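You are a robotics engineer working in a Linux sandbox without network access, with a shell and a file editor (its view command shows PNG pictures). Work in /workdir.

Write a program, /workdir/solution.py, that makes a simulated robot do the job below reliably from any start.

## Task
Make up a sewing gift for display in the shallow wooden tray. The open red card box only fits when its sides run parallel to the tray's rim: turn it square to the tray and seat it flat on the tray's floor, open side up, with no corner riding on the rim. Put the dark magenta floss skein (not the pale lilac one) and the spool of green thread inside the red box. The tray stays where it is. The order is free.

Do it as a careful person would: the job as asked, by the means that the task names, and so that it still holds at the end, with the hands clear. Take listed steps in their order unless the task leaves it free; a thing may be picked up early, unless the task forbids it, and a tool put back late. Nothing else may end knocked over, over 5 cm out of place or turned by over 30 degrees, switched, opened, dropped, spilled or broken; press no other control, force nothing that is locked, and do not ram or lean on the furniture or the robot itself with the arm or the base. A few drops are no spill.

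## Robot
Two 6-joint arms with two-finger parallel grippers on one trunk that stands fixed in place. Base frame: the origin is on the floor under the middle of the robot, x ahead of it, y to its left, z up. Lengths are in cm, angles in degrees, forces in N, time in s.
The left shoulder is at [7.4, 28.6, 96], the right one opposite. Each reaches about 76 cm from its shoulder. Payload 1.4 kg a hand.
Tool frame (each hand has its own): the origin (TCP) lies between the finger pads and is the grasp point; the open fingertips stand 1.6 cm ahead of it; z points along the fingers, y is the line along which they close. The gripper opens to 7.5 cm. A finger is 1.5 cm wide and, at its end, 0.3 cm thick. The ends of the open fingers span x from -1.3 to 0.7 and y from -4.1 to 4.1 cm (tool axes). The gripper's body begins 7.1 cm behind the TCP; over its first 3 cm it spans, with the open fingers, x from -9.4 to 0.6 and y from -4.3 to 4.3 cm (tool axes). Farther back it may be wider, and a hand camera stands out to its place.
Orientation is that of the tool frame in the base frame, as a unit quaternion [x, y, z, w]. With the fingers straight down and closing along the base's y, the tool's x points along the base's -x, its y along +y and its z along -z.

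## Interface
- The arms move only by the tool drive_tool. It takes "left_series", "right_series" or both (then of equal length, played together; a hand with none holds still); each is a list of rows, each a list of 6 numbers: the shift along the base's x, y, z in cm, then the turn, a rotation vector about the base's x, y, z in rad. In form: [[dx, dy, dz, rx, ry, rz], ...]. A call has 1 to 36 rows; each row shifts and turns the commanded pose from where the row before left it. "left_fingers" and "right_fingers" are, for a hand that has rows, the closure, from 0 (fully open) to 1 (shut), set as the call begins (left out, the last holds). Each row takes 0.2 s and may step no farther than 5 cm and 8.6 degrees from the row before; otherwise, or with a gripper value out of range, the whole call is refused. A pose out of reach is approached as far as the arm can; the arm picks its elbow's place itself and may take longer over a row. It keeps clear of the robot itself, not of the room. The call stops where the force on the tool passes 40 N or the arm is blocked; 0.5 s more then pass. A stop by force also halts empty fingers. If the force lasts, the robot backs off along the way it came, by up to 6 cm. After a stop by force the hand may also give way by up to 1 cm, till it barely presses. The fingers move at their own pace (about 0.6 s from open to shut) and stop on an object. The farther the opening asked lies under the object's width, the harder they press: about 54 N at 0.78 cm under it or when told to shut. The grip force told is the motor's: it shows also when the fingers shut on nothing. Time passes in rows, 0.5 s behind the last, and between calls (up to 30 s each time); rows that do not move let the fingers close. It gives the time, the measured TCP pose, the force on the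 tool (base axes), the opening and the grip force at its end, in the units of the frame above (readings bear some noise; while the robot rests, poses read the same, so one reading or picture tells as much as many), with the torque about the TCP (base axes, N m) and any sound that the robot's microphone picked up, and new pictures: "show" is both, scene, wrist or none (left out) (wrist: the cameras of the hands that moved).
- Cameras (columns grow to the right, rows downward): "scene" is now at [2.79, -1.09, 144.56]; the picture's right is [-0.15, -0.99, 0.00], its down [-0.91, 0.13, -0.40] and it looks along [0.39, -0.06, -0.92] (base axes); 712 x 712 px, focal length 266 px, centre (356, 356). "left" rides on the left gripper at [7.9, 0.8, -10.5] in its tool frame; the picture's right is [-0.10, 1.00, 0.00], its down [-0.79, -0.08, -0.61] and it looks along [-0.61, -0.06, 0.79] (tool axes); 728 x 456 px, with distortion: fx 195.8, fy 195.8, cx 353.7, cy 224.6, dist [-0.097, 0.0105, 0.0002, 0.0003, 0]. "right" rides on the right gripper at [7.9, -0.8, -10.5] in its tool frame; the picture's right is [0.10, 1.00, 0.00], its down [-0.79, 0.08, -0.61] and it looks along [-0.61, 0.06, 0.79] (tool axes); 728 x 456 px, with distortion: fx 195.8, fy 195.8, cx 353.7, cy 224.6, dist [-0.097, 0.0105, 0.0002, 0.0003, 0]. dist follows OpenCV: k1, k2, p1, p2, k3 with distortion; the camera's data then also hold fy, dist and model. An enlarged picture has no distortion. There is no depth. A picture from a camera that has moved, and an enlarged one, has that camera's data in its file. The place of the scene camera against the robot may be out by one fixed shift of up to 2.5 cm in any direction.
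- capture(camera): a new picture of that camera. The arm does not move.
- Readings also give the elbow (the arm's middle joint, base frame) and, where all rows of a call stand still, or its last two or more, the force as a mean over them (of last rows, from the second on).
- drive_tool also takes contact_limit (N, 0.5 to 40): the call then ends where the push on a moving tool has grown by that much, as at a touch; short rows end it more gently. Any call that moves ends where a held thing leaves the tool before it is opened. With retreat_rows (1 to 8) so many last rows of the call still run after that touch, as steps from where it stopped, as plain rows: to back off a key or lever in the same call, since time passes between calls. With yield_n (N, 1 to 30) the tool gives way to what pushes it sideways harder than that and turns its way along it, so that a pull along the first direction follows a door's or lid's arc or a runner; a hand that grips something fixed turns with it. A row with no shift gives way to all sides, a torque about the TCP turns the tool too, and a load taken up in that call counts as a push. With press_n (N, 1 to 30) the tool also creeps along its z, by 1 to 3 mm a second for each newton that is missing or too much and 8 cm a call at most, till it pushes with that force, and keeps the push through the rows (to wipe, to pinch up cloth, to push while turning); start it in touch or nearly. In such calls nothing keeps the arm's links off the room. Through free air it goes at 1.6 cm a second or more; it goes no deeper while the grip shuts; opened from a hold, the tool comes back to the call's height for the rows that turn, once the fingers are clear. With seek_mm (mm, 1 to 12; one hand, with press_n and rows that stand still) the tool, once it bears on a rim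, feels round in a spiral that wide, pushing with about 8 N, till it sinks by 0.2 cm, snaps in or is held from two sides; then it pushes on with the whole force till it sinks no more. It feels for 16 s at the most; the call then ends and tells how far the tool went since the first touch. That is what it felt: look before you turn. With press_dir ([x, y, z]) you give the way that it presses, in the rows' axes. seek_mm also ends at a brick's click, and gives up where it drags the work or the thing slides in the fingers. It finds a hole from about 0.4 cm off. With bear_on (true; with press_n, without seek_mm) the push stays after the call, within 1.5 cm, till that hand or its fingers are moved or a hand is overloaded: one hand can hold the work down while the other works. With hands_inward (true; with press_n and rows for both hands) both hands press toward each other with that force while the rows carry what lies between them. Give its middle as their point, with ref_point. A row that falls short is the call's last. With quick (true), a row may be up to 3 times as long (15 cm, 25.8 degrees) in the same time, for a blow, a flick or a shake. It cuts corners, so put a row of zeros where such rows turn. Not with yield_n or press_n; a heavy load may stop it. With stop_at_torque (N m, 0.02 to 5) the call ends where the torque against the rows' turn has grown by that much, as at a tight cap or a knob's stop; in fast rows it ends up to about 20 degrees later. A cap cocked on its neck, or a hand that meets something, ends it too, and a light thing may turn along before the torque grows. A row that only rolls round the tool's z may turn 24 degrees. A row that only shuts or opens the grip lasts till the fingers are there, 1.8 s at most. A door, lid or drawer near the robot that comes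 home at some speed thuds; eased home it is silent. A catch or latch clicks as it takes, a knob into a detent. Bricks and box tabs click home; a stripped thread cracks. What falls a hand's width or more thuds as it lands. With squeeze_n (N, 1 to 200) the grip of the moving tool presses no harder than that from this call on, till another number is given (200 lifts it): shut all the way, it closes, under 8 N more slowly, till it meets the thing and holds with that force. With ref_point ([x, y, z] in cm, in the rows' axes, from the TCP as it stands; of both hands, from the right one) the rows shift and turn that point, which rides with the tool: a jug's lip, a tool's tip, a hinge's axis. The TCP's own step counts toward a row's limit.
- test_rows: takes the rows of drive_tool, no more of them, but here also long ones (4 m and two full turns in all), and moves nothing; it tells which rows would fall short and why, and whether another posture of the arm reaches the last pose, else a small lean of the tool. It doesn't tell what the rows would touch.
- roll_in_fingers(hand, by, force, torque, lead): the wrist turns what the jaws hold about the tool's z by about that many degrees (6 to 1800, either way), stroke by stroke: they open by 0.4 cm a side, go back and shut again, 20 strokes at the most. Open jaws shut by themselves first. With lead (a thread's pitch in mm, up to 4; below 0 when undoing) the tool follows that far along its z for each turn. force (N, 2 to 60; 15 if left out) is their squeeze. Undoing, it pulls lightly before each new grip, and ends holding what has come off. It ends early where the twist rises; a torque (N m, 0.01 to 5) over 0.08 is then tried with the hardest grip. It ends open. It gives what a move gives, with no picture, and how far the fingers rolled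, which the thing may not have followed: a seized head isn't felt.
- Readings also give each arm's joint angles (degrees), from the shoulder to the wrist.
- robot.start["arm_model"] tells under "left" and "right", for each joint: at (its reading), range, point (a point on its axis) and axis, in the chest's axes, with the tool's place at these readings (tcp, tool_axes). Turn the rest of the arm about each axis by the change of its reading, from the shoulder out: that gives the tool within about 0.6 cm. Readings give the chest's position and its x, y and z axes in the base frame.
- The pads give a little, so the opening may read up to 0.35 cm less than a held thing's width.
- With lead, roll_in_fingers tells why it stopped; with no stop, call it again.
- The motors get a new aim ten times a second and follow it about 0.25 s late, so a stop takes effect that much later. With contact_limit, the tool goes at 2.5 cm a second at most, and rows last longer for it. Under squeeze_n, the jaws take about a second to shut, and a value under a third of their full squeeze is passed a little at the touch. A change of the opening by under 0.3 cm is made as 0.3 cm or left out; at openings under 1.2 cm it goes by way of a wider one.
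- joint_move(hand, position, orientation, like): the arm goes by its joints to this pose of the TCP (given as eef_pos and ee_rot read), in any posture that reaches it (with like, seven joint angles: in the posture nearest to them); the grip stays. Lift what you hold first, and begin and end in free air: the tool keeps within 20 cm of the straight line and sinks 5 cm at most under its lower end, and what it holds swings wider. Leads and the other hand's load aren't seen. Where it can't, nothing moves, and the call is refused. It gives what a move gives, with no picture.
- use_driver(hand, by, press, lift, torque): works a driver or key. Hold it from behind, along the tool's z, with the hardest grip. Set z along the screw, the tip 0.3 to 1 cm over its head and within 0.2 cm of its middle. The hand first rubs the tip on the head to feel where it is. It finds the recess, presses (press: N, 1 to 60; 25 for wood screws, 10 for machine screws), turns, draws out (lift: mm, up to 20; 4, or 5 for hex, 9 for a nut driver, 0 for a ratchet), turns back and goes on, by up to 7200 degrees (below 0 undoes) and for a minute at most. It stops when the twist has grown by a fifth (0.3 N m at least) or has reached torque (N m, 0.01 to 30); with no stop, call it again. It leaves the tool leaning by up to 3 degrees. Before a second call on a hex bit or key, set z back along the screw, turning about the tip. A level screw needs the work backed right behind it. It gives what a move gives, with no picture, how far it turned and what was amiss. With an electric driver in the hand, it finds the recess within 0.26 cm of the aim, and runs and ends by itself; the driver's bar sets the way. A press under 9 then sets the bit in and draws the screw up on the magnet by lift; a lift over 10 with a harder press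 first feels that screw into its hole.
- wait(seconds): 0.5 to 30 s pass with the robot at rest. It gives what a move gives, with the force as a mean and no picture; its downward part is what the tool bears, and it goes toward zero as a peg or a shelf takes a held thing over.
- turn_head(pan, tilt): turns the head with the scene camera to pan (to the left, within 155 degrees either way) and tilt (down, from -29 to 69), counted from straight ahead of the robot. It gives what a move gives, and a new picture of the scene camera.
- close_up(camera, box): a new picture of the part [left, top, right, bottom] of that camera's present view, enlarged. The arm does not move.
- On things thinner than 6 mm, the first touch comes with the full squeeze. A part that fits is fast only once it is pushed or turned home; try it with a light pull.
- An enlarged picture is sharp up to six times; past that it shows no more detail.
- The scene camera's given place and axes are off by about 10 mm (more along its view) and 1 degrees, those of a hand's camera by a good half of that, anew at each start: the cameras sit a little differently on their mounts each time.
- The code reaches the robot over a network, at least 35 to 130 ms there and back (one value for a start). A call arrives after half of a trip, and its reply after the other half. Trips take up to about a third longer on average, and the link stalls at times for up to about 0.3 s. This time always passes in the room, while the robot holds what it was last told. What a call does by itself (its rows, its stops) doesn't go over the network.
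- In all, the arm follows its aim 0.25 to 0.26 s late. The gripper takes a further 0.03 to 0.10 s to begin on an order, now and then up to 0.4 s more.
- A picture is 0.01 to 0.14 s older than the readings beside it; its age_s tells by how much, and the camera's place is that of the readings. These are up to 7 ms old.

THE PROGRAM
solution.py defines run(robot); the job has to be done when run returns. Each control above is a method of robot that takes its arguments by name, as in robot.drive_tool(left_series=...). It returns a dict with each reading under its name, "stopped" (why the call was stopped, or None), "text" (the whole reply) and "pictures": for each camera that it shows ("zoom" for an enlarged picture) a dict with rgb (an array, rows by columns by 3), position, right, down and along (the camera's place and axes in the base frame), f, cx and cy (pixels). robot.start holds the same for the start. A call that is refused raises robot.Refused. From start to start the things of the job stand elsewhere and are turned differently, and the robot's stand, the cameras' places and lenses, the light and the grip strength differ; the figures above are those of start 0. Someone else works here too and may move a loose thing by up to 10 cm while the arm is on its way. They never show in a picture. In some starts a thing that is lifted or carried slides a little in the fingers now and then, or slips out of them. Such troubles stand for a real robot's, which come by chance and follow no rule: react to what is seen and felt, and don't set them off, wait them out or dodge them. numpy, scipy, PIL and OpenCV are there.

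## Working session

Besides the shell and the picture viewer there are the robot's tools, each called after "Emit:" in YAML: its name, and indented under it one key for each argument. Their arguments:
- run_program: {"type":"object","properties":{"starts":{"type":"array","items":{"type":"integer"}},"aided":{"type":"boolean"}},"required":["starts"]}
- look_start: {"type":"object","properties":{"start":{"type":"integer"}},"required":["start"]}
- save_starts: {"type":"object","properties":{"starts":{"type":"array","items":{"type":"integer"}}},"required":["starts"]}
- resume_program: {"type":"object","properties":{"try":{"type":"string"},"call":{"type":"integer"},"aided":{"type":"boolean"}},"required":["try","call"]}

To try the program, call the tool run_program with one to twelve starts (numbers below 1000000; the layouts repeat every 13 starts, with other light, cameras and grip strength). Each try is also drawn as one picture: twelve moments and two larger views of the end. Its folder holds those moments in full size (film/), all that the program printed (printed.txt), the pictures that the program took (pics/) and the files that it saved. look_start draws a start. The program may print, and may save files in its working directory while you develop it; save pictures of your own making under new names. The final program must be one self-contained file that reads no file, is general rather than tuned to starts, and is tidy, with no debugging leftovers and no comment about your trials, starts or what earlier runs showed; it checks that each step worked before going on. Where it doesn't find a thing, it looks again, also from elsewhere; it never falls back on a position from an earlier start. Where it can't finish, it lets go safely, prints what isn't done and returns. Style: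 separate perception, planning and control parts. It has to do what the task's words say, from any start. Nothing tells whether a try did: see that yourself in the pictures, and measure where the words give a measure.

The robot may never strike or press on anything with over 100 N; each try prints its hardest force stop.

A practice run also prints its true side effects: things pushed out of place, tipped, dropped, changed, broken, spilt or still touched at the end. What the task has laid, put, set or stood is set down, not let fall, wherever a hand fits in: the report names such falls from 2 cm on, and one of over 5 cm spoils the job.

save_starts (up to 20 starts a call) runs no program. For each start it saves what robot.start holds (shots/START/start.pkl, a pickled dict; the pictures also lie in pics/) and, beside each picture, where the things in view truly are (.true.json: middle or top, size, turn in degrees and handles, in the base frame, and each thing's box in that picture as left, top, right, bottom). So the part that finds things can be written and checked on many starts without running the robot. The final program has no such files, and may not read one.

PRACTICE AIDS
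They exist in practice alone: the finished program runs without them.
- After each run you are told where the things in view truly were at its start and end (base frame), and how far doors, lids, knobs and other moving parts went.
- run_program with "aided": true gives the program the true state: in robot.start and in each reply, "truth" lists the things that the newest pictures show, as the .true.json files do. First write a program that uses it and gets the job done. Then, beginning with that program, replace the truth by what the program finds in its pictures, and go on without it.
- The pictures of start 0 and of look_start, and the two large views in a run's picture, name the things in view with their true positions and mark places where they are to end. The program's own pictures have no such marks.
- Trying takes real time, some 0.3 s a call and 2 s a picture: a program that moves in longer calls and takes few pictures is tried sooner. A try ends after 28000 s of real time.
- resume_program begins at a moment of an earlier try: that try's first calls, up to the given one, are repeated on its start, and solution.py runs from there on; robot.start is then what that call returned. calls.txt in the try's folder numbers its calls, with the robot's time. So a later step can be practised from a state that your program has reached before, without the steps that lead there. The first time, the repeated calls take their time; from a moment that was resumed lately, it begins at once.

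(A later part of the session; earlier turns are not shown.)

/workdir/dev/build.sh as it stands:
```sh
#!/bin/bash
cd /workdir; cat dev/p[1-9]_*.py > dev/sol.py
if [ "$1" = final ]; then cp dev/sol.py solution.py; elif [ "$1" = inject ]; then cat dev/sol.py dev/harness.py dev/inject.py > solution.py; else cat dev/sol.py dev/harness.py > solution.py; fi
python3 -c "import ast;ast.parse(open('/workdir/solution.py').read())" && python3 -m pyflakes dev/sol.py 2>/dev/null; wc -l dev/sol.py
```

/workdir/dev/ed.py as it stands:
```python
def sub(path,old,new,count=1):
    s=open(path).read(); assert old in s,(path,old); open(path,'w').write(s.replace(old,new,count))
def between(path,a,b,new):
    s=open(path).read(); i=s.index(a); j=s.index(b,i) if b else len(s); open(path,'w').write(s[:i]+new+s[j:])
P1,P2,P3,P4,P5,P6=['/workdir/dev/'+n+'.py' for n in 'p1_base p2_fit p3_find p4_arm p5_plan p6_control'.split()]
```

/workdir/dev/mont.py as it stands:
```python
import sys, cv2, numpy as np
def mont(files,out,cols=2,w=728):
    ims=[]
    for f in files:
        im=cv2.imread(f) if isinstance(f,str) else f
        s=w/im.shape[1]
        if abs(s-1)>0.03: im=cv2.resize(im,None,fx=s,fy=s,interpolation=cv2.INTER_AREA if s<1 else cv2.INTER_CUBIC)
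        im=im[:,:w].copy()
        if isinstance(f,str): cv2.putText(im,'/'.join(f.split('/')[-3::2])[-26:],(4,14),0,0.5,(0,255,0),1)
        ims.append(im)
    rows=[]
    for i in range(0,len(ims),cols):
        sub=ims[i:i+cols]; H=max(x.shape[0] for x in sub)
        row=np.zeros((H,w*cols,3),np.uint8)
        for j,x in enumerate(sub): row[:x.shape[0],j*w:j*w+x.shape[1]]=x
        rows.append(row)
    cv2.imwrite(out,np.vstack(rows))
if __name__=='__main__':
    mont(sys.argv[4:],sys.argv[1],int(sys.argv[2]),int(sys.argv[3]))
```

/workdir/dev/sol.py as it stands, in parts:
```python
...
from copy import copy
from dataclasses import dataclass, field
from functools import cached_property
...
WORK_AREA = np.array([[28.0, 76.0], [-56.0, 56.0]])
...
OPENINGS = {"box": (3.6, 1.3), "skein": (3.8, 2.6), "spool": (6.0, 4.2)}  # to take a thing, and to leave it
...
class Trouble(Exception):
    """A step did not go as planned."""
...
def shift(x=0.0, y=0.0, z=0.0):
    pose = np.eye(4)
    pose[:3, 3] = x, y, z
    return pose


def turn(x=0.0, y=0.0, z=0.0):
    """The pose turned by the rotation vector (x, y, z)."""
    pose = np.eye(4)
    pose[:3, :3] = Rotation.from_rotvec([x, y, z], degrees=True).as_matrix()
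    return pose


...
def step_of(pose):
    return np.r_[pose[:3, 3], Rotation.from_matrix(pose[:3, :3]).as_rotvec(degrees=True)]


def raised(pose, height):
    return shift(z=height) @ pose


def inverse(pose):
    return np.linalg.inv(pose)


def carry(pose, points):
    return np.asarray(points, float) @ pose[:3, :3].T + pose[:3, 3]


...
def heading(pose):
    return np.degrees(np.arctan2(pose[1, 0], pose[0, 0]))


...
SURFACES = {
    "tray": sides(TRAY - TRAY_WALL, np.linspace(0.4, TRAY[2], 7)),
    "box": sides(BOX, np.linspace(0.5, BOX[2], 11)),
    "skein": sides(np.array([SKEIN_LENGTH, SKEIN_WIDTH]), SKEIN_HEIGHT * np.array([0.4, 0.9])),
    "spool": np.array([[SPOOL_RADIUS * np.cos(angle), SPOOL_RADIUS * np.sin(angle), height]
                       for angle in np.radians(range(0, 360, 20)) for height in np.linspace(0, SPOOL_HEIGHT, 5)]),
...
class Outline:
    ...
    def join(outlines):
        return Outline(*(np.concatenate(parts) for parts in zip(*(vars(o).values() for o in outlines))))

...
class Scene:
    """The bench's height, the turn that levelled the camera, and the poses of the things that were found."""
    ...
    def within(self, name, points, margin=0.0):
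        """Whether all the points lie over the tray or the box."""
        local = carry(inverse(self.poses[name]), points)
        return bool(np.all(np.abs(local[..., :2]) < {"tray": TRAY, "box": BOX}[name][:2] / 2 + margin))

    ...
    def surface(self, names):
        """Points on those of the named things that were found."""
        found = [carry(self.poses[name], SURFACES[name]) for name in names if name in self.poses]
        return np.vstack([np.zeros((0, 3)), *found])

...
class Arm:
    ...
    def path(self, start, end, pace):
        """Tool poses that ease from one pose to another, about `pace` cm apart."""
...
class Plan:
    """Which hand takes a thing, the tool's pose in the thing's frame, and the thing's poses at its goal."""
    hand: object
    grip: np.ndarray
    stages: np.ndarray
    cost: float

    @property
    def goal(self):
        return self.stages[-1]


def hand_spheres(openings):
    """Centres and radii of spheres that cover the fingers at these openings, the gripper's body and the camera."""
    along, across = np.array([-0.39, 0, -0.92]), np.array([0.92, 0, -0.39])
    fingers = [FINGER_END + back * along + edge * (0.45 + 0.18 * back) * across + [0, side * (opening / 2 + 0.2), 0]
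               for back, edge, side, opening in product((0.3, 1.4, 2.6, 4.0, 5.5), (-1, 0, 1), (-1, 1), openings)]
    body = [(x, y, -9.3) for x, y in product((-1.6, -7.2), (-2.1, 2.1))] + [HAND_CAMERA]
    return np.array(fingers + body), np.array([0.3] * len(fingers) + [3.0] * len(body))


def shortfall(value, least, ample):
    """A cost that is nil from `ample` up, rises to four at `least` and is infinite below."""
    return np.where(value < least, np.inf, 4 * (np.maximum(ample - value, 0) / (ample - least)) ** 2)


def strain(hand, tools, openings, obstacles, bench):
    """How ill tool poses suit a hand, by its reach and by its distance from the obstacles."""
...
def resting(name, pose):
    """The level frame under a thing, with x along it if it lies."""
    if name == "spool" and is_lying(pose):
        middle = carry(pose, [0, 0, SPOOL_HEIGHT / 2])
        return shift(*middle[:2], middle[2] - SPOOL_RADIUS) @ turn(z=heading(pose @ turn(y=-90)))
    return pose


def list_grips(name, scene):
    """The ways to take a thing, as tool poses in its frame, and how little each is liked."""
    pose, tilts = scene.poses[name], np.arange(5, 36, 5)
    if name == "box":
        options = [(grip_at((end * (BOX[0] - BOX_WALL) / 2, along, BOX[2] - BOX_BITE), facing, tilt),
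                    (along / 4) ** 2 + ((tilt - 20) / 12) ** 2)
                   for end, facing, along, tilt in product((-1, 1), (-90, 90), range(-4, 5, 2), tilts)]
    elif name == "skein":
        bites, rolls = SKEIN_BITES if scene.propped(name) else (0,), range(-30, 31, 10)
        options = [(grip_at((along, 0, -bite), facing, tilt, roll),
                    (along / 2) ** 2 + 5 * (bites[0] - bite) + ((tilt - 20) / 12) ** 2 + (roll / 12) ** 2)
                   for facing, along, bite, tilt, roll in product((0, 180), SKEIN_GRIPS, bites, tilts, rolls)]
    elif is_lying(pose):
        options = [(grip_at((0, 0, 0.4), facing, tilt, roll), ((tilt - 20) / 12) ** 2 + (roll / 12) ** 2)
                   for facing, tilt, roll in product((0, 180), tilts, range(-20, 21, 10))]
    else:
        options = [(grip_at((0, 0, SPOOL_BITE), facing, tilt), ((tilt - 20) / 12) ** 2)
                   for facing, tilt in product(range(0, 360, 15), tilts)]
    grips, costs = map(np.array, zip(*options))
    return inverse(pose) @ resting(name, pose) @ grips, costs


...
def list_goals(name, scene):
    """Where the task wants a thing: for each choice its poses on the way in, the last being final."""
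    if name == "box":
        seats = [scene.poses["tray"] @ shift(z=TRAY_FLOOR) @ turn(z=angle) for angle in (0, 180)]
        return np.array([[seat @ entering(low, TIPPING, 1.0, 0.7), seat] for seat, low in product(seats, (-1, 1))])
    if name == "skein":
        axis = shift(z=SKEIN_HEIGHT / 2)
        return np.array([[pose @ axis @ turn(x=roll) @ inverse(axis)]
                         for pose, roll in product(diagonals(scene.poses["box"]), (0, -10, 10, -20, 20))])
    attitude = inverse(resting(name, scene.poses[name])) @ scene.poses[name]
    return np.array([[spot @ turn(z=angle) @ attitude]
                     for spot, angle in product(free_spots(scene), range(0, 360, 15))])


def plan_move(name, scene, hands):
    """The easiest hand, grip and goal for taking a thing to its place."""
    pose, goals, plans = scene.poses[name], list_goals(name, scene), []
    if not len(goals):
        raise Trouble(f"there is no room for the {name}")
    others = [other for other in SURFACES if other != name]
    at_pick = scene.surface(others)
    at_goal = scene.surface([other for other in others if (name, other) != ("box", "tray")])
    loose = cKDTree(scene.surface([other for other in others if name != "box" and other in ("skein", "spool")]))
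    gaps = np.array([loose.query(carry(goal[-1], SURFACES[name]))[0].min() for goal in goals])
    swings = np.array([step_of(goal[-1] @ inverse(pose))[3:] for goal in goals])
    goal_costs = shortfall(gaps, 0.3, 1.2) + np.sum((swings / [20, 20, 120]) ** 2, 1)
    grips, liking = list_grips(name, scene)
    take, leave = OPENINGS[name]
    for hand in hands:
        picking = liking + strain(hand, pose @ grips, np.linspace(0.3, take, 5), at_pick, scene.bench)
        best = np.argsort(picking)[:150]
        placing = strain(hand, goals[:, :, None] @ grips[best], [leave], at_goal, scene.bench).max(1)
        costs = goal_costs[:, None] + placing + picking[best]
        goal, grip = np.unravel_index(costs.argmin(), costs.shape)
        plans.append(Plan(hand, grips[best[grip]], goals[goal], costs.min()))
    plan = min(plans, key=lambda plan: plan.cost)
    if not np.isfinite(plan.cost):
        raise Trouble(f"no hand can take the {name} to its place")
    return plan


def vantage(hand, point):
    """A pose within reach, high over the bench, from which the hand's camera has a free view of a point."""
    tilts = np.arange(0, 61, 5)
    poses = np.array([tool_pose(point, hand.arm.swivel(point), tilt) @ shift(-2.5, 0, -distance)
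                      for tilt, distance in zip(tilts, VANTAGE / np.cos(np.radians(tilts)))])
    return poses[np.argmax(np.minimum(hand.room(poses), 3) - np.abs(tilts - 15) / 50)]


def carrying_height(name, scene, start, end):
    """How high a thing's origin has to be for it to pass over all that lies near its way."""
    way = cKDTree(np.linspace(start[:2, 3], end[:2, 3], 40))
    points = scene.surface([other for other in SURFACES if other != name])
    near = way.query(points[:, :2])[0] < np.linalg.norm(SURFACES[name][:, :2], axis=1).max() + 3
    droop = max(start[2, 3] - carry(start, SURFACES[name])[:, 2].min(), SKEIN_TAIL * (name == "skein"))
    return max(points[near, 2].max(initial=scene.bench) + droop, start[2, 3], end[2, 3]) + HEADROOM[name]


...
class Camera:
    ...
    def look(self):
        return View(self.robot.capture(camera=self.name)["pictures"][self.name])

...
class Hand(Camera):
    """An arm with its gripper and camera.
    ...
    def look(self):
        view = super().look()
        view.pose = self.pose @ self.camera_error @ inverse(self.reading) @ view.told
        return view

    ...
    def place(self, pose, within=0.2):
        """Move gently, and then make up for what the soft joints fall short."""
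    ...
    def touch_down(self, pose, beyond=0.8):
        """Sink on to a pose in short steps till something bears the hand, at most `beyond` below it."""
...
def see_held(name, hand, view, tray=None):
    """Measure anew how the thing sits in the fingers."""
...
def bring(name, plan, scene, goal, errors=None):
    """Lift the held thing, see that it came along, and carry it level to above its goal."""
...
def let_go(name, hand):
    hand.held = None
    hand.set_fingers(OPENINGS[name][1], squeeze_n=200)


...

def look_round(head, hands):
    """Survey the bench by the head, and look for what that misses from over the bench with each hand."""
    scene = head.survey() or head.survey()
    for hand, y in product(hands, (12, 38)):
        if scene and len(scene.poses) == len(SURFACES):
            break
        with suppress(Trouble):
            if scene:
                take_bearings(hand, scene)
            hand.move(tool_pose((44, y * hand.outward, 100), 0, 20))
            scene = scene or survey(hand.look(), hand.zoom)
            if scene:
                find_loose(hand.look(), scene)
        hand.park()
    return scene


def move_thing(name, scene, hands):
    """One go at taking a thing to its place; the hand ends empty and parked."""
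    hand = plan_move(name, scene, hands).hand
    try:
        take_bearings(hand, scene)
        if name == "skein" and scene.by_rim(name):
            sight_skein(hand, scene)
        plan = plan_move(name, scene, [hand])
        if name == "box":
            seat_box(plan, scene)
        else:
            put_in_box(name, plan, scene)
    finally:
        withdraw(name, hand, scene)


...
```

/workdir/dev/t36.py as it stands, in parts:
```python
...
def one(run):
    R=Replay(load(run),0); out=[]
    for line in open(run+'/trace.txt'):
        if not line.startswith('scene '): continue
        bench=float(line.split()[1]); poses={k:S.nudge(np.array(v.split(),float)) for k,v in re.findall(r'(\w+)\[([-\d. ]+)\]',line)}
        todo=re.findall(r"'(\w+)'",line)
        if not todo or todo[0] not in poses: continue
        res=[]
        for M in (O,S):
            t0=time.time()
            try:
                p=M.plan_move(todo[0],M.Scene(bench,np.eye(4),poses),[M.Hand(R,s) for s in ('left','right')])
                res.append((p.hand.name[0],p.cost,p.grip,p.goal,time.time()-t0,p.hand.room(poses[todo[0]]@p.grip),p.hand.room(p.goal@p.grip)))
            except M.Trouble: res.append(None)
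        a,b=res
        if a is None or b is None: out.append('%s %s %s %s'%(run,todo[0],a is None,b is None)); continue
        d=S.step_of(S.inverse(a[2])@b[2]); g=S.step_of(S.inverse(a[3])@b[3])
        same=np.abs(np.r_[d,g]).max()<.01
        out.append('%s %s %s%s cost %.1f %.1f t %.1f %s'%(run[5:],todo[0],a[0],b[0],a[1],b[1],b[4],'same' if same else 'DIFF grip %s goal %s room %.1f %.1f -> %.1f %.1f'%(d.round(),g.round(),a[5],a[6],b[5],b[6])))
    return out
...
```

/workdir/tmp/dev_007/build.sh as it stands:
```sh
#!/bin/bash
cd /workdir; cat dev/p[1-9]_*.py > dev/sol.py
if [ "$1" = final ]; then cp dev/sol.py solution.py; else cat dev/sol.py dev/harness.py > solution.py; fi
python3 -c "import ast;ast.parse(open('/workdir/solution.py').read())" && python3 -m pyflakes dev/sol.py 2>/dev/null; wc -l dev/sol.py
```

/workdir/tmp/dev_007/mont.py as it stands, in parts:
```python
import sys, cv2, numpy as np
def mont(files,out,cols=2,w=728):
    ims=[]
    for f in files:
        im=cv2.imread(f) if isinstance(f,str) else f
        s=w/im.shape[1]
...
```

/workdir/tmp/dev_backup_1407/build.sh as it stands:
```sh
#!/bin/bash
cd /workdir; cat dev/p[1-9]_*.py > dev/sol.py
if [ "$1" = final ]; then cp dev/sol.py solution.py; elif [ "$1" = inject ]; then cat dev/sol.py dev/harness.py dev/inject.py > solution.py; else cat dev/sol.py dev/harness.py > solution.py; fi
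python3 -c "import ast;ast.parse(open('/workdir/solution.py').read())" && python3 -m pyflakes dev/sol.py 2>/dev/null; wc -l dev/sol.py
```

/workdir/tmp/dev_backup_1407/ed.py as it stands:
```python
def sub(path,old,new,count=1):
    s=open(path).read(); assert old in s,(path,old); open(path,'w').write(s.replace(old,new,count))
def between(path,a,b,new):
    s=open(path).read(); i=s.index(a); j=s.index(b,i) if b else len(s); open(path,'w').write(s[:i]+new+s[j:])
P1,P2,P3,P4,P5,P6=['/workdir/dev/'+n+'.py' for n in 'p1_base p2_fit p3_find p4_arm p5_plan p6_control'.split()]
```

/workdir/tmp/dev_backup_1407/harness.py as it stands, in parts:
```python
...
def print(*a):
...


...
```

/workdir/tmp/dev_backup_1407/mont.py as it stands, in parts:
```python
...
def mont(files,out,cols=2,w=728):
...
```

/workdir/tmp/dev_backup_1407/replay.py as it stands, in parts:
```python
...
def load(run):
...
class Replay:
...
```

```bash
cd /workdir && ls runs/020_start100/film | head -20; cat > dev/ends.py <<'E'
# last head close-up of the tray from each run of a batch
import sys,glob,cv2,re; sys.path.insert(0,'/workdir/dev')
from mont import mont
ims=[]
for d in sorted(glob.glob('/workdir/runs/%s_*'%sys.argv[1])):
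    z=sorted(glob.glob(d+'/pics/*zoom*.png'))
    im=cv2.imread(z[-2])[:,:,::-1].copy(); cv2.putText(im,d.split('_start')[-1],(8,50),0,1.8,(0,255,0),3); ims.append(im)
mont(ims,'/workdir/tmp/a.png',4,330)
E
ls runs/020_start100/pics | tail -5; python3 dev/ends.py 020
```

```text
00_0s.png
01_13s.png
02_31s.png
03_54s.png
04_75s.png
05_97s.png
06_118s.png
07_144s.png
08_169s.png
09_199s.png
10_247s.png
11_271s.png
177_left.png
178_zoom.json
178_zoom.png
180_left.json
180_left.png
```

View /workdir/tmp/a.png

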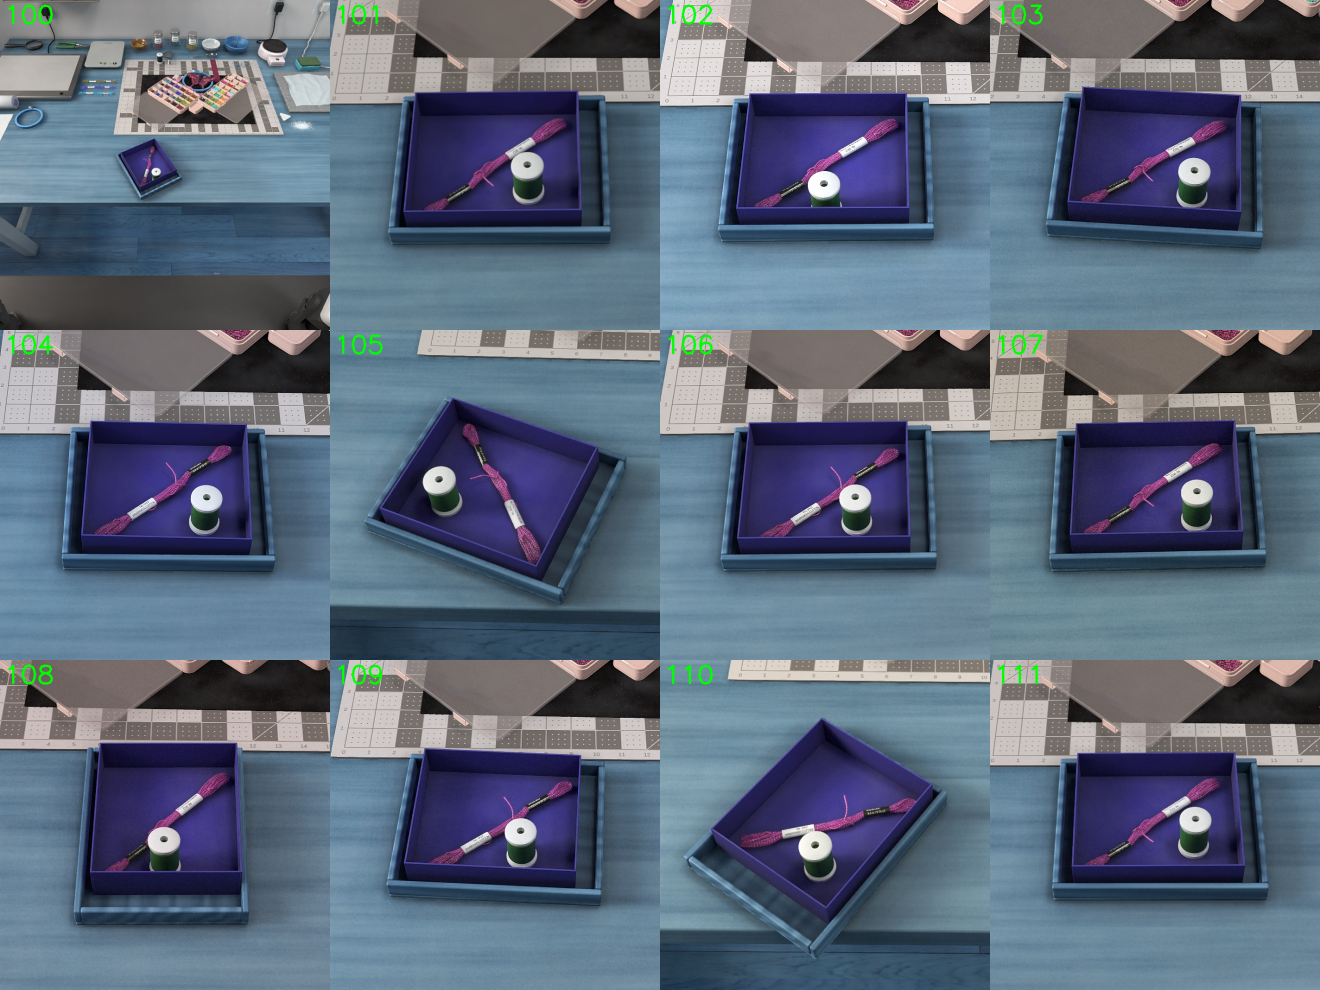

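```bash
cd /workdir && sed -i 's/cv2.imread(z\[-2\])\[:,:,::-1\].copy()/cv2.imread(z[-2])/' dev/ends.py; tail -8 runs/020_start100/trace.txt | cut -c1-200; tail -4 runs/020_start100/calls.txt | cut -c1-200; ls -l --time-style=full-iso runs/020_start100/pics | grep png | awk '{print $7,$9}' | tail -12; ls runs/020_start101/pics | tail -4;  grep -c . runs/020_start100/calls.txt
```

```text
      #148 close_up left
errors left [-0.43  2.65 -1.57] [-0.54  1.31 -4.73] cam [ 0.71  0.36 -1.58]
      #149 t267 l d[-0.97  2.57  2.06] r[ 1.1  5.7 28.3] -> [ 44.22   9.06 101.52] F[-4.9  2.4 -2.1] w7.49 
      #150 capture left
      #151 t271 l d[-14.22  33.94  -3.52] r[ -6.  -12.8 -35.1] -> [29.77 43.15 98.37] F[-0.2 -1.4 -1.4] w7.49 
scene 74.74 tray[51.05  5.77 74.74  0.    0.   29.73] box[51.47  5.7  75.32 -0.01  0.09 29.61] skein[ 52.44   5.94  74.74   0.     0.   -10.75] spool[46.83  3.1  75.46 -0.26 -0.3  -0.  ] []
Done: the box is seated in the tray, with the skein and the spool in it.
cpu 36.671582976
148 263.3 s close_up
149 266.6 s drive_tool
150 266.7 s capture
151 270.8 s drive_tool
00:00:00.000000000 146_right.png
00:00:00.000000000 150_right.png
00:00:00.000000000 153_right.png
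00:00:00.000000000 157_right.png
00:00:00.000000000 160_right.png
00:00:00.000000000 163_right.png
00:00:00.000000000 173_scene.png
00:00:00.000000000 174_zoom.png
00:00:00.000000000 175_zoom.png
00:00:00.000000000 177_left.png
00:00:00.000000000 178_zoom.png
00:00:00.000000000 180_left.png
171_zoom.json
171_zoom.png
172_zoom.json
172_zoom.png
151
```

```bash
cd /workdir && for s in 104 105 108 110; do echo "== $s"; grep -E "^scene|^Trouble" runs/020_start$s/trace.txt | cut -c1-230 | sed -E 's/tray\[[^]]*\] //' ; done; grep -h "^cpu" runs/020_*/trace.txt | sort -k2 -n | tail -1
```

```text
== 104
scene 78.12 box[ 45.98 -29.78  78.11  -0.02  -0.   101.78] skein[ 49.3   22.    78.12   0.     0.   -39.02] spool[ 42.91 -17.05  78.09  -0.3   -0.35   0.  ] ['box', 'skein', 'spool']
Trouble with the box: the box does not show where it was. Looking again.
scene 78.12 box[ 45.74 -37.26  78.1    0.02  -0.   -78.34] skein[ 49.29  22.    78.12   0.     0.   -39.11] spool[ 42.9  -17.05  78.09  -0.34  -0.34   0.  ] ['box', 'skein', 'spool']
scene 78.12 box[53.62 -1.77 78.67  0.3  -0.02 89.53] skein[ 49.33  21.98  78.12   0.     0.   -39.03] spool[ 42.9  -17.05  78.1   -0.3   -0.32   0.  ] ['skein', 'spool']
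scene 78.12 box[53.92 -2.01 78.67  0.16  0.01 88.4 ] skein[ 55.25  -2.05  78.12   0.     0.   -50.2 ] spool[ 42.9  -17.05  78.09  -0.27  -0.34   0.  ] ['spool']
scene 78.12 box[53.92 -2.01 78.67  0.16  0.03 88.4 ] skein[ 55.25  -2.05  78.12   0.     0.   -50.2 ] spool[51.05 -5.44 78.8  -0.2  -0.13 -0.  ] []
== 105
scene 74.22 box[ 44.34 -28.63  74.24  -0.    -0.01  36.83] skein[ 45.98  39.35  74.22   0.     0.   -17.47] spool[ 47.65 -15.17  74.2   -0.32  -0.4   -0.  ] ['box', 'skein', 'spool']
scene 74.22 box[44.91 14.36 74.73  0.07 -0.1  68.84] skein[ 46.02  39.35  74.22   0.     0.   -17.44] spool[ 47.66 -15.17  74.2   -0.23  -0.42   0.  ] ['skein', 'spool']
scene 74.22 box[44.92 14.35 74.73  0.07 -0.08 68.82] skein[45.97 14.25 74.22  0.    0.   29.28] spool[ 47.65 -15.16  74.2   -0.34  -0.38  -0.  ] ['spool']
Trouble with the spool: the spool does not show where it was. Looking again.
scene 74.22 box[44.92 14.35 74.73  0.07 -0.08 68.82] skein[45.9  14.2  74.22  0.    0.   28.97] spool[ 53.42 -13.14  74.2   -0.23  -0.34   0.  ] ['spool']
scene 74.22 box[44.93 14.36 74.73  0.07 -0.09 68.82] skein[45.95 14.24 74.22  0.    0.   29.13] spool[44.02 18.79 74.87  0.28 -0.38 -0.  ] []
== 108
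scene 75.73 box[ 48.87 -22.3   75.75  -0.01  -0.    39.86] skein[  49.32   29.76   75.73   -0.     -0.   -156.43] spool[42.17  6.17 75.71 -0.08 -0.22  0.  ] ['box', 'skein', 'spool']
scene 75.73 box[58.08  3.75 76.2   0.06  0.17 -0.45] skein[  49.33   29.78   75.73   -0.     -0.   -156.38] spool[42.16  6.19 75.71  0.02 -0.13  0.  ] ['skein', 'spool']
Trouble with the skein: the skein is no longer where it was. Looking again.
scene 75.73 box[58.04  3.73 76.25  0.06  0.17 -0.44] skein[  53.41   34.62   75.73   -0.     -0.   -159.72] spool[42.16  6.19 75.71  0.02 -0.11 -0.  ] ['skein', 'spool']
scene 75.73 box[58.03  3.24 76.25  0.09  0.21  0.36] skein[ 59.13   3.24  75.73   0.     0.   138.33] spool[42.17  6.19 75.71 -0.03 -0.06  0.  ] ['spool']
scene 75.73 box[58.02  3.24 76.29  0.12  0.12  0.36] skein[ 59.23   3.2   75.73   0.     0.   138.05] spool[53.35  3.45 76.44 -0.09  0.07 -0.  ] []
== 110
scene 77.78 box[ 50.69 -24.07  77.73   0.02  -0.02 -74.29] skein[ 56.16  37.84  77.78   0.     0.   -48.97] spool[43.53 -5.01 77.75 -0.26 -0.38  0.  ] ['box', 'skein', 'spool']
Trouble with the box: the box does not show where it was. Looking again.
scene 77.78 box[ 51.01 -18.76  77.77  -0.01   0.   -73.87] skein[ 56.16  37.83  77.78   0.     0.   -49.12] spool[43.54 -5.01 77.75 -0.27 -0.38  0.  ] ['box', 'skein', 'spool']
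scene 77.78 box[ 44.32  10.46  78.27   0.07   0.02 -35.25] skein[ 56.18  37.83  77.78   0.     0.   -49.09] spool[43.52 -4.99 77.76 -0.18 -0.34  0.  ] ['skein', 'spool']
scene 77.78 box[ 44.36  10.42  78.28   0.07   0.03 -35.24] skein[ 44.81  10.41  77.78   0.     0.   -74.52] spool[43.53 -4.98 77.76 -0.15 -0.37  0.  ] ['spool']
scene 77.78 box[ 44.37  10.42  78.27   0.06   0.03 -35.26] skein[ 44.81  10.42  77.78   0.     0.   -74.63] spool[39.96 10.73 78.41  0.12 -0.3  -0.  ] []
cpu 48.074451561
```

```bash
cd /workdir && cat > dev/t42.py <<'E'
import os; os.environ['OMP_NUM_THREADS']='1'
import sys,pickle,numpy as np,time
sys.path.insert(0,'/workdir/dev')
from replay import *
import sol as S
from scipy.spatial import cKDTree
from multiprocessing import Pool
R=Replay(load('runs/020_start101'),0); hands=[S.Hand(R,s) for s in ('left','right')]
def one(seed):
    g=np.random.default_rng(seed); U=g.uniform; m=1 if seed%4 else -1
    while True:
        P={'tray':(U(42,60),U(-3,12)),'box':(U(41,56),U(-35,-21)),'skein':(U(43,66),U(22,38)),'spool':(U(35,56),U(-19,10))}
        k=g.choice(['box','skein','spool','','']); a=U(0,6.28); d=U(4,10)
        if k: P[k]=(P[k][0]+d*np.cos(a),P[k][1]+d*np.sin(a))
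        poses={n:S.shift(x,m*y,76)@S.turn(z=U(0,360) if n!='spool' else 0) for n,(x,y) in P.items()}
        pts={n:S.carry(p,S.SURFACES[n])[:,:2] for n,p in poses.items()}; sc=S.Scene(76,np.eye(4),poses)
        ok=all(cKDTree(pts[a]).query(pts[b])[0].min()>2.5 for a in pts for b in pts if a<b) and not sc.within('tray',poses['spool'][:3,3]) and not sc.within('box',poses['spool'][:3,3]) and min(p[:,0].min() for p in pts.values())>32
        if ok: break
    out=[]; desc=' '.join('%s(%.0f,%.0f,%.0f)'%(n,p[0,3],p[1,3],S.heading(p)) for n,p in poses.items())
    for n in ('box','skein','spool'):
        try: p=S.plan_move(n,sc,hands); sc.poses[n]=p.goal; out.append(p.cost)
        except S.Trouble as e: out.append(np.inf); break
    return seed,k,out,desc
if __name__=='__main__':
    res=Pool(2).map(one,range(int(sys.argv[1])))
    bad=[r for r in res if max(r[2])>12]; print(len(res),'layouts; infeasible',sum(np.isinf(max(r[2])) for r in res),'costly',len(bad))
    for r in bad: print(r[0],r[1],np.round(r[2],1),r[3])
E
time python3 dev/t42.py 240
```

```text
240 layouts; infeasible 30 costly 32
0 skein [inf] tray(60,-7,-24) box(51,25,129) skein(43,-25,-154) spool(50,4,0)
4  [inf] tray(59,-5,172) box(56,34,155) skein(57,-28,-76) spool(52,14,0)
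5 box [inf] tray(56,9,84) box(57,-31,157) skein(44,28,-9) spool(44,-18,0)
9 box [inf] tray(60,9,-42) box(56,-26,-31) skein(50,34,-105) spool(41,4,0)
10 spool [inf] tray(57,11,-174) box(43,-25,116) skein(46,37,102) spool(36,15,0)
32 spool [ 0.   0.8 20.2] tray(43,1,108) box(46,30,-90) skein(57,-23,-69) spool(61,0,0)
36 spool [inf] tray(58,-2,-36) box(43,33,-172) skein(44,-27,65) spool(47,22,0)
56 spool [inf] tray(57,-12,-141) box(46,32,-102) skein(50,-33,146) spool(38,-0,0)
66  [inf] tray(59,7,-169) box(42,-26,50) skein(54,36,-97) spool(37,-6,0)
77  [inf] tray(56,5,-143) box(45,-30,47) skein(50,28,130) spool(52,-16,0)
82 skein [inf] tray(60,10,129) box(44,-21,-49) skein(57,43,28) spool(40,-10,0)
84  [inf] tray(55,-11,138) box(52,23,150) skein(48,-34,111) spool(49,11,0)
98  [inf] tray(59,10,8) box(42,-31,89) skein(45,28,143) spool(41,-18,0)
102  [7.5 0.5 inf] tray(59,12,-92) box(55,-33,-154) skein(57,34,46) spool(54,-15,0)
106  [inf] tray(60,-2,25) box(43,-29,-9) skein(65,24,54) spool(42,-13,0)
108 spool [inf] tray(60,0,133) box(46,32,-89) skein(59,-36,-130) spool(44,-4,0)
117 box [inf] tray(58,10,29) box(49,-39,154) skein(54,24,15) spool(54,-15,0)
143 spool [inf] tray(55,11,16) box(51,-28,-166) skein(52,26,-9) spool(47,-11,0)
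147  [inf] tray(60,9,45) box(50,-27,2) skein(61,27,0) spool(37,1,0)
158  [inf] tray(59,9,40) box(50,-27,-177) skein(60,38,22) spool(42,10,0)
170 skein [inf] tray(56,11,-38) box(54,-21,29) skein(43,29,124) spool(36,-17,0)
176 skein [inf] tray(59,-12,-75) box(51,30,-116) skein(56,-28,-48) spool(48,18,0)
179 box [inf] tray(55,7,-150) box(56,-22,88) skein(62,28,-107) spool(45,-12,0)
183 skein [inf] tray(59,11,124) box(51,-34,-23) skein(52,31,-24) spool(53,-8,0)
194  [inf] tray(58,10,40) box(45,-28,117) skein(54,37,-133) spool(41,-10,0)
196  [12.3  1.   0.9] tray(57,-7,155) box(45,25,-57) skein(65,-25,5) spool(36,18,0)
197 spool [inf] tray(59,9,30) box(53,-27,13) skein(50,36,80) spool(62,-12,0)
201  [inf] tray(60,5,-159) box(48,-27,56) skein(59,30,1) spool(38,-3,0)
205 skein [inf] tray(58,0,-141) box(53,-32,162) skein(62,22,-52) spool(45,-16,0)
208 skein [inf] tray(59,-8,-47) box(53,32,-54) skein(39,-24,-91) spool(36,-8,0)
216 skein [inf] tray(59,-8,159) box(46,27,-117) skein(63,-41,-139) spool(47,6,0)
235  [inf] tray(59,5,-152) box(55,-34,-52) skein(62,27,-80) spool(39,-5,0)
real	4m11.525s
user	6m48.521s
sys	0m1.025s
```

```bash
cd /workdir && PYTHONPATH=dev python3 - <<'E'
from ed import *
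sub(P1,'from dataclasses import dataclass, field','from dataclasses import dataclass, field, replace')
sub(P5,'''    cost: float

    @property''','''    cost: float
    final: bool = True  # or else the goal is a stop on the way

    @property''')
sub(P5,'''def list_grips(name, scene):''','''def attitude(name, pose):
    """A thing's pose in a level frame that it can rest on."""
    return inverse(resting(name, pose)) @ pose


def list_grips(name, scene):''')
sub(P5,'''    attitude = inverse(resting(name, scene.poses[name])) @ scene.poses[name]
    return np.array([[spot @ turn(z=angle) @ attitude]
''','''    return np.array([[spot @ turn(z=angle) @ attitude(name, scene.poses[name])]
''')
between(P5,'def plan_move(name, scene, hands):','def vantage(','''def list_stops(name, scene, hands):
    """Free places on the bench near to both arms, as goals. They lie amid the things, so the bench is under them."""
    hull = cv2.convexHull(scene.surface(SURFACES)[:, :2].astype(np.float32))
    others = cKDTree(scene.surface(all_but(name))[:, :2])
    spots = [np.array([x, y, scene.bench]) for x, y in product(*(np.arange(*span, 3.0) for span in WORK_AREA))
             if cv2.pointPolygonTest(hull, (x, y), True) > 4]
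    spots = [spot for spot in spots if others.query(spot[:2])[0] > SURFACES[name][:, 1].max() + 2
             and not any(scene.within(other, spot) for other in {"tray", "box"} - {name})]
    spots.sort(key=lambda spot: max(np.linalg.norm(spot - hand.arm.points[0]) for hand in hands))
    stops = [shift(*spot) @ turn(z=angle) @ attitude(name, scene.poses[name])
             for spot, angle in product(spots, range(0, 360, 45))]
    return np.array([[stop] for stop in stops if others.query(carry(stop, SURFACES[name])[:, :2])[0].min() > 2][:40])


def easiest(name, scene, hands, goals, goal_costs, obstacles):
    """The easiest hand and grip for taking a thing to one of the goals, among the obstacles there."""
    pose, plans = scene.poses[name], [Plan(None, None, None, np.inf)]
    if not np.isfinite(goal_costs).any():
        return plans[0]
    swings = np.array([step_of(goal[-1] @ inverse(pose))[3:] for goal in goals])
    goal_costs = goal_costs + np.sum((swings / [20, 20, 120]) ** 2, 1)
    grips, liking = list_grips(name, scene)
    take, leave = OPENINGS[name]
    around = scene.surface(all_but(name))
    for hand in hands:
        picking = liking + strain(hand, pose @ grips, np.linspace(0.3, take, 5), around, scene.bench)
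        best = np.argsort(picking)[:150]
        placing = strain(hand, goals[:, :, None] @ grips[best], [leave], obstacles, scene.bench).max(1)
        costs = goal_costs[:, None] + placing + picking[best]
        goal, grip = np.unravel_index(costs.argmin(), costs.shape)
        plans.append(Plan(hand, grips[best[grip]], goals[goal], costs.min()))
    return min(plans, key=lambda plan: plan.cost)


def plan_direct(name, scene, hands):
    """The easiest move of a thing to its place."""
    goals, loose = list_goals(name, scene), all_but(name, "box", "tray")
    near = cKDTree(scene.surface([] if name == "box" else loose))
    gaps = np.array([near.query(carry(goal[-1], SURFACES[name]))[0].min() for goal in goals])
    obstacles = scene.surface(loose if name == "box" else all_but(name))
    return easiest(name, scene, hands, goals, shortfall(gaps, 0.3, 1.2), obstacles)


def plan_move(name, scene, takers, hands):
    """A move by one of the takers: to the thing's place, or else to a stop from which any hand gets it there."""
    plan = plan_direct(name, scene, takers)
    if not np.isfinite(plan.cost):
        stops = list_stops(name, scene, hands)
        onward = [plan_direct(name, replace(scene, poses={**scene.poses, name: stop}), hands).cost for stop, in stops]
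        plan = replace(easiest(name, scene, takers, stops, onward, scene.surface(all_but(name))), final=False)
    if not np.isfinite(plan.cost):
        raise Trouble(f"no hand can take the {name} to its place")
    return plan


''')
sub(P5,'''def hand_spheres(openings):''','''def all_but(*names):
    return [name for name in SURFACES if name not in names]


def hand_spheres(openings):''')
sub(P5,'points = scene.surface([other for other in SURFACES if other != name])','points = scene.surface(all_but(name))')
sub(P6,'''def look_round(head, hands):''','''def set_aside(name, plan, scene):
    """Set a thing down at a stop on the bench."""
    hand = plan.hand
    take(name, plan, scene)
    bring(name, plan, scene, plan.goal)
    see_held(name, hand, hand.look())
    hand.touch_down(raised(plan.goal, 0.5) @ inverse(hand.held), 2.5)
    let_go(name, hand)


def look_round(head, hands):''')
sub(P6,'hand = plan_move(name, scene, hands).hand','hand = plan_move(name, scene, hands, hands).hand')
sub(P6,'''        plan = plan_move(name, scene, [hand])
        if name == "box":''','''        plan = plan_move(name, scene, [hand], hands)
        if not plan.final:
            set_aside(name, plan, scene)
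        elif name == "box":''')
sub('/workdir/dev/t42.py','''        try: p=S.plan_move(n,sc,hands); sc.poses[n]=p.goal; out.append(p.cost)
''','''        try:
            p=S.plan_move(n,sc,hands,hands); sc.poses[n]=p.goal; out.append(p.cost)
            if not p.final:
                desc+=' STOP %s %s %s'%(n,p.hand.name,S.step_of(p.goal)[[0,1,5]].round()); p=S.plan_move(n,sc,hands,hands); sc.poses[n]=p.goal; out[-1]+=100; assert p.final
''')
sub('/workdir/dev/t42.py','range(int(sys.argv[1]))','eval(sys.argv[1])')
sub('/workdir/dev/t36.py',"p=M.plan_move(todo[0],M.Scene(bench,np.eye(4),poses),[M.Hand(R,s) for s in ('left','right')])","hs=[M.Hand(R,s) for s in ('left','right')]; p=M.plan_move(todo[0],M.Scene(bench,np.eye(4),poses),*([hs] if M is O else [hs,hs]))")
E
dev/build.sh; awk 'length>120{print FILENAME":"FNR": "length}' dev/p[1-6]_*.py; time python3 dev/t42.py "[0,4,5,9,10,36,56,66,77,82,84,98,102,106,108,117,143,147,158,170,176,179,183,194,197,201,205,208,216,235]"
```

```text
1696 dev/sol.py
30 layouts; infeasible 2 costly 30
0 skein [102.    1.    1.8] tray(60,-7,-24) box(51,25,129) skein(43,-25,-154) spool(50,4,0) STOP box left [ 46.  16. 135.]
4  [inf] tray(59,-5,172) box(56,34,155) skein(57,-28,-76) spool(52,14,0)
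5 box [102.2   0.4   2.6] tray(56,9,84) box(57,-31,157) skein(44,28,-9) spool(44,-18,0) STOP box right [ 55. -14. 135.]
9 box [100.2   1.3   0.5] tray(60,9,-42) box(56,-26,-31) skein(50,34,-105) spool(41,4,0) STOP box right [ 46.  -8. -45.]
10 spool [100.2   0.3   0.3] tray(57,11,-174) box(43,-25,116) skein(46,37,102) spool(36,15,0) STOP box right [ 40.  -2. 135.]
36 spool [101.    1.2   0.9] tray(58,-2,-36) box(43,33,-172) skein(44,-27,65) spool(47,22,0) STOP box left [  43.   10. -135.]
56 spool [100.1   0.2   0.2] tray(57,-12,-141) box(46,32,-102) skein(50,-33,146) spool(38,-0,0) STOP box left [  49.    4. -135.]
66  [101.   1.   0.] tray(59,7,-169) box(42,-26,50) skein(54,36,-97) spool(37,-6,0) STOP box right [ 40. -17.  -0.]
77  [100.5   0.6   1. ] tray(56,5,-143) box(45,-30,47) skein(50,28,130) spool(52,-16,0) STOP box right [ 43. -11.  45.]
82 skein [100.2   0.8   0.8] tray(60,10,129) box(44,-21,-49) skein(57,43,28) spool(40,-10,0) STOP box right [ 46.   1. -45.]
84  [107.6   0.3   1.6] tray(55,-11,138) box(52,23,150) skein(48,-34,111) spool(49,11,0) STOP box left [ 49.  22. 180.]
98  [100.3   0.7   1.9] tray(59,10,8) box(42,-31,89) skein(45,28,143) spool(41,-18,0) STOP box right [ 43.  -5. 135.]
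102  [  7.5   0.5 104.4] tray(59,12,-92) box(55,-33,-154) skein(57,34,46) spool(54,-15,0) STOP spool right [58. -2.  0.]
106  [102.7   4.7   0.8] tray(60,-2,25) box(43,-29,-9) skein(65,24,54) spool(42,-13,0) STOP box right [ 40. -26.  -0.]
108 spool [103.3   1.9   1. ] tray(60,0,133) box(46,32,-89) skein(59,-36,-130) spool(44,-4,0) STOP box left [ 46.  13. -45.]
117 box [112.4   0.5   4.7] tray(58,10,29) box(49,-39,154) skein(54,24,15) spool(54,-15,0) STOP box right [ 46. -23.  45.]
143 spool [103.7   0.    1. ] tray(55,11,16) box(51,-28,-166) skein(52,26,-9) spool(47,-11,0) STOP box right [ 46. -23. 180.]
147  [100.5   0.7   0.9] tray(60,9,45) box(50,-27,2) skein(61,27,0) spool(37,1,0) STOP box right [43. -8. 45.]
158  [100.3   0.7   0.8] tray(59,9,40) box(50,-27,-177) skein(60,38,22) spool(42,10,0) STOP box right [ 46. -11. 180.]
170 skein [100.4   0.3   0.7] tray(56,11,-38) box(54,-21,29) skein(43,29,124) spool(36,-17,0) STOP box right [40. -2. 90.]
176 skein [101.4   0.5 102. ] tray(59,-12,-75) box(51,30,-116) skein(56,-28,-48) spool(48,18,0) STOP box left [ 52.   7. 180.] STOP spool left [55.  4.  0.]
179 box [107.9   2.8   0.9] tray(55,7,-150) box(56,-22,88) skein(62,28,-107) spool(45,-12,0) STOP box right [ 55. -14.  90.]
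183 skein [106.    0.4   2.6] tray(59,11,124) box(51,-34,-23) skein(52,31,-24) spool(53,-8,0) STOP box right [ 49. -20. -90.]
194  [102.1   0.4   0.4] tray(58,10,40) box(45,-28,117) skein(54,37,-133) spool(41,-10,0) STOP box right [ 52. -11.  90.]
197 spool [101.1   1.    7.4] tray(59,9,30) box(53,-27,13) skein(50,36,80) spool(62,-12,0) STOP box right [ 49. -14.   0.]
201  [100.9   1.2   2. ] tray(60,5,-159) box(48,-27,56) skein(59,30,1) spool(38,-3,0) STOP box right [ 46. -11.  45.]
205 skein [inf] tray(58,0,-141) box(53,-32,162) skein(62,22,-52) spool(45,-16,0)
208 skein [100.2   0.9   0.4] tray(59,-8,-47) box(53,32,-54) skein(39,-24,-91) spool(36,-8,0) STOP box left [ 43.   7. -45.]
216 skein [101.2   1.7   0.8] tray(59,-8,159) box(46,27,-117) skein(63,-41,-139) spool(47,6,0) STOP box left [ 46.  16. 180.]
235  [101.2   2.9   0.4] tray(59,5,-152) box(55,-34,-52) skein(62,27,-80) spool(39,-5,0) STOP box right [ 49. -14.   0.]
real	2m2.694s
user	3m42.655s
sys	0m1.071s
```

```bash
cd /workdir; ls dev runs; wc -l dev/p*.py; cat dev/build.sh
```

```text
dev:
audit.py
build.sh
data.py
ed.py
ends.py
force.py
harness.py
inject.py
kin0.py
margins.py
mkset.py
mont.py
p1_base.py
p2_fit.py
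p3_find.py
p4_arm.py
p5_plan.py
p6_control.py
replay.py
seatlog.py
show.py
sol.py
summ.py
t1.py
t10.py
t11.py
t12.py
t13.py
t14.py
t15.py
t16.py
t2.py
t20.py
t21.py
t22.py
t23.py
t24.py
t25.py
t26.py
t27.py
t28.py
t29.py
t3.py
t30.py
t31.py
t32.py
t33.py
t34.py
t35.py
t36.py
t37.py
t38.py
t39.py
t4.py
t40.py
t41.py
t42.py
t5.py
t6.py
t7.py
t8.py
t9.py
tr.py
viz.py

runs:
002_start0
003_start13
003_start14
003_start15
003_start16
003_start17
003_start18
003_start19
004_start13
004_start14
004_start15
004_start16
004_start17
004_start19
005_start15
006_start0
007_start1
007_start2
007_start3
007_start4
007_start5
007_start6
007_start7
007_start9
008_start1
008_start10
008_start11
008_start12
008_start2
008_start4
008_start5
008_start6
008_start8
008_start9
009_start20
009_start21
009_start22
009_start23
009_start24
009_start25
009_start26
009_start27
009_start28
009_start29
009_start30
009_start31
010_start28
010_start29
010_start30
010_start31
010_start32
010_start33
010_start34
010_start35
010_start36
010_start37
010_start38
010_start39
011_start40
011_start41
011_start42
011_start43
011_start44
011_start45
011_start46
011_start47
011_start48
011_start49
011_start50
011_start51
012_start52
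012_start53
012_start54
012_start55
012_start56
012_start57
012_start58
012_start59
012_start60
012_start61
012_start62
012_start63
013_start64
013_start65
013_start66
013_start67
013_start68
013_start69
013_start70
013_start71
013_start72
014_start66
014_start73
014_start74
014_start75
014_start76
014_start77
014_start78
014_start79
014_start80
014_start81
015_start78
015_start79
015_start81
015_start82
015_start83
015_start84
015_start85
015_start86
015_start87
015_start88
016_start78
016_start79
016_start81
016_start82
016_start83
016_start84
016_start85
016_start87
017_start81
017_start86
017_start87
017_start89
017_start90
017_start91
017_start92
017_start93
018_start87
018_start90
018_start93
018_start94
018_start95
018_start96
018_start97
018_start98
019_start66
019_start82
019_start87
019_start89
019_start91
019_start94
019_start95
019_start96
020_start100
020_start101
020_start102
020_start103
020_start104
020_start105
020_start106
020_start107
020_start108
020_start109
020_start110
020_start111
  158 dev/p1_base.py
  337 dev/p2_fit.py
  436 dev/p3_find.py
   94 dev/p4_arm.py
  201 dev/p5_plan.py
  470 dev/p6_control.py
 1696 total
#!/bin/bash
cd /workdir; cat dev/p[1-9]_*.py > dev/sol.py
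if [ "$1" = final ]; then cp dev/sol.py solution.py; elif [ "$1" = inject ]; then cat dev/sol.py dev/harness.py dev/inject.py > solution.py; else cat dev/sol.py dev/harness.py > solution.py; fi
python3 -c "import ast;ast.parse(open('/workdir/solution.py').read())" && python3 -m pyflakes dev/sol.py 2>/dev/null; wc -l dev/sol.py
```

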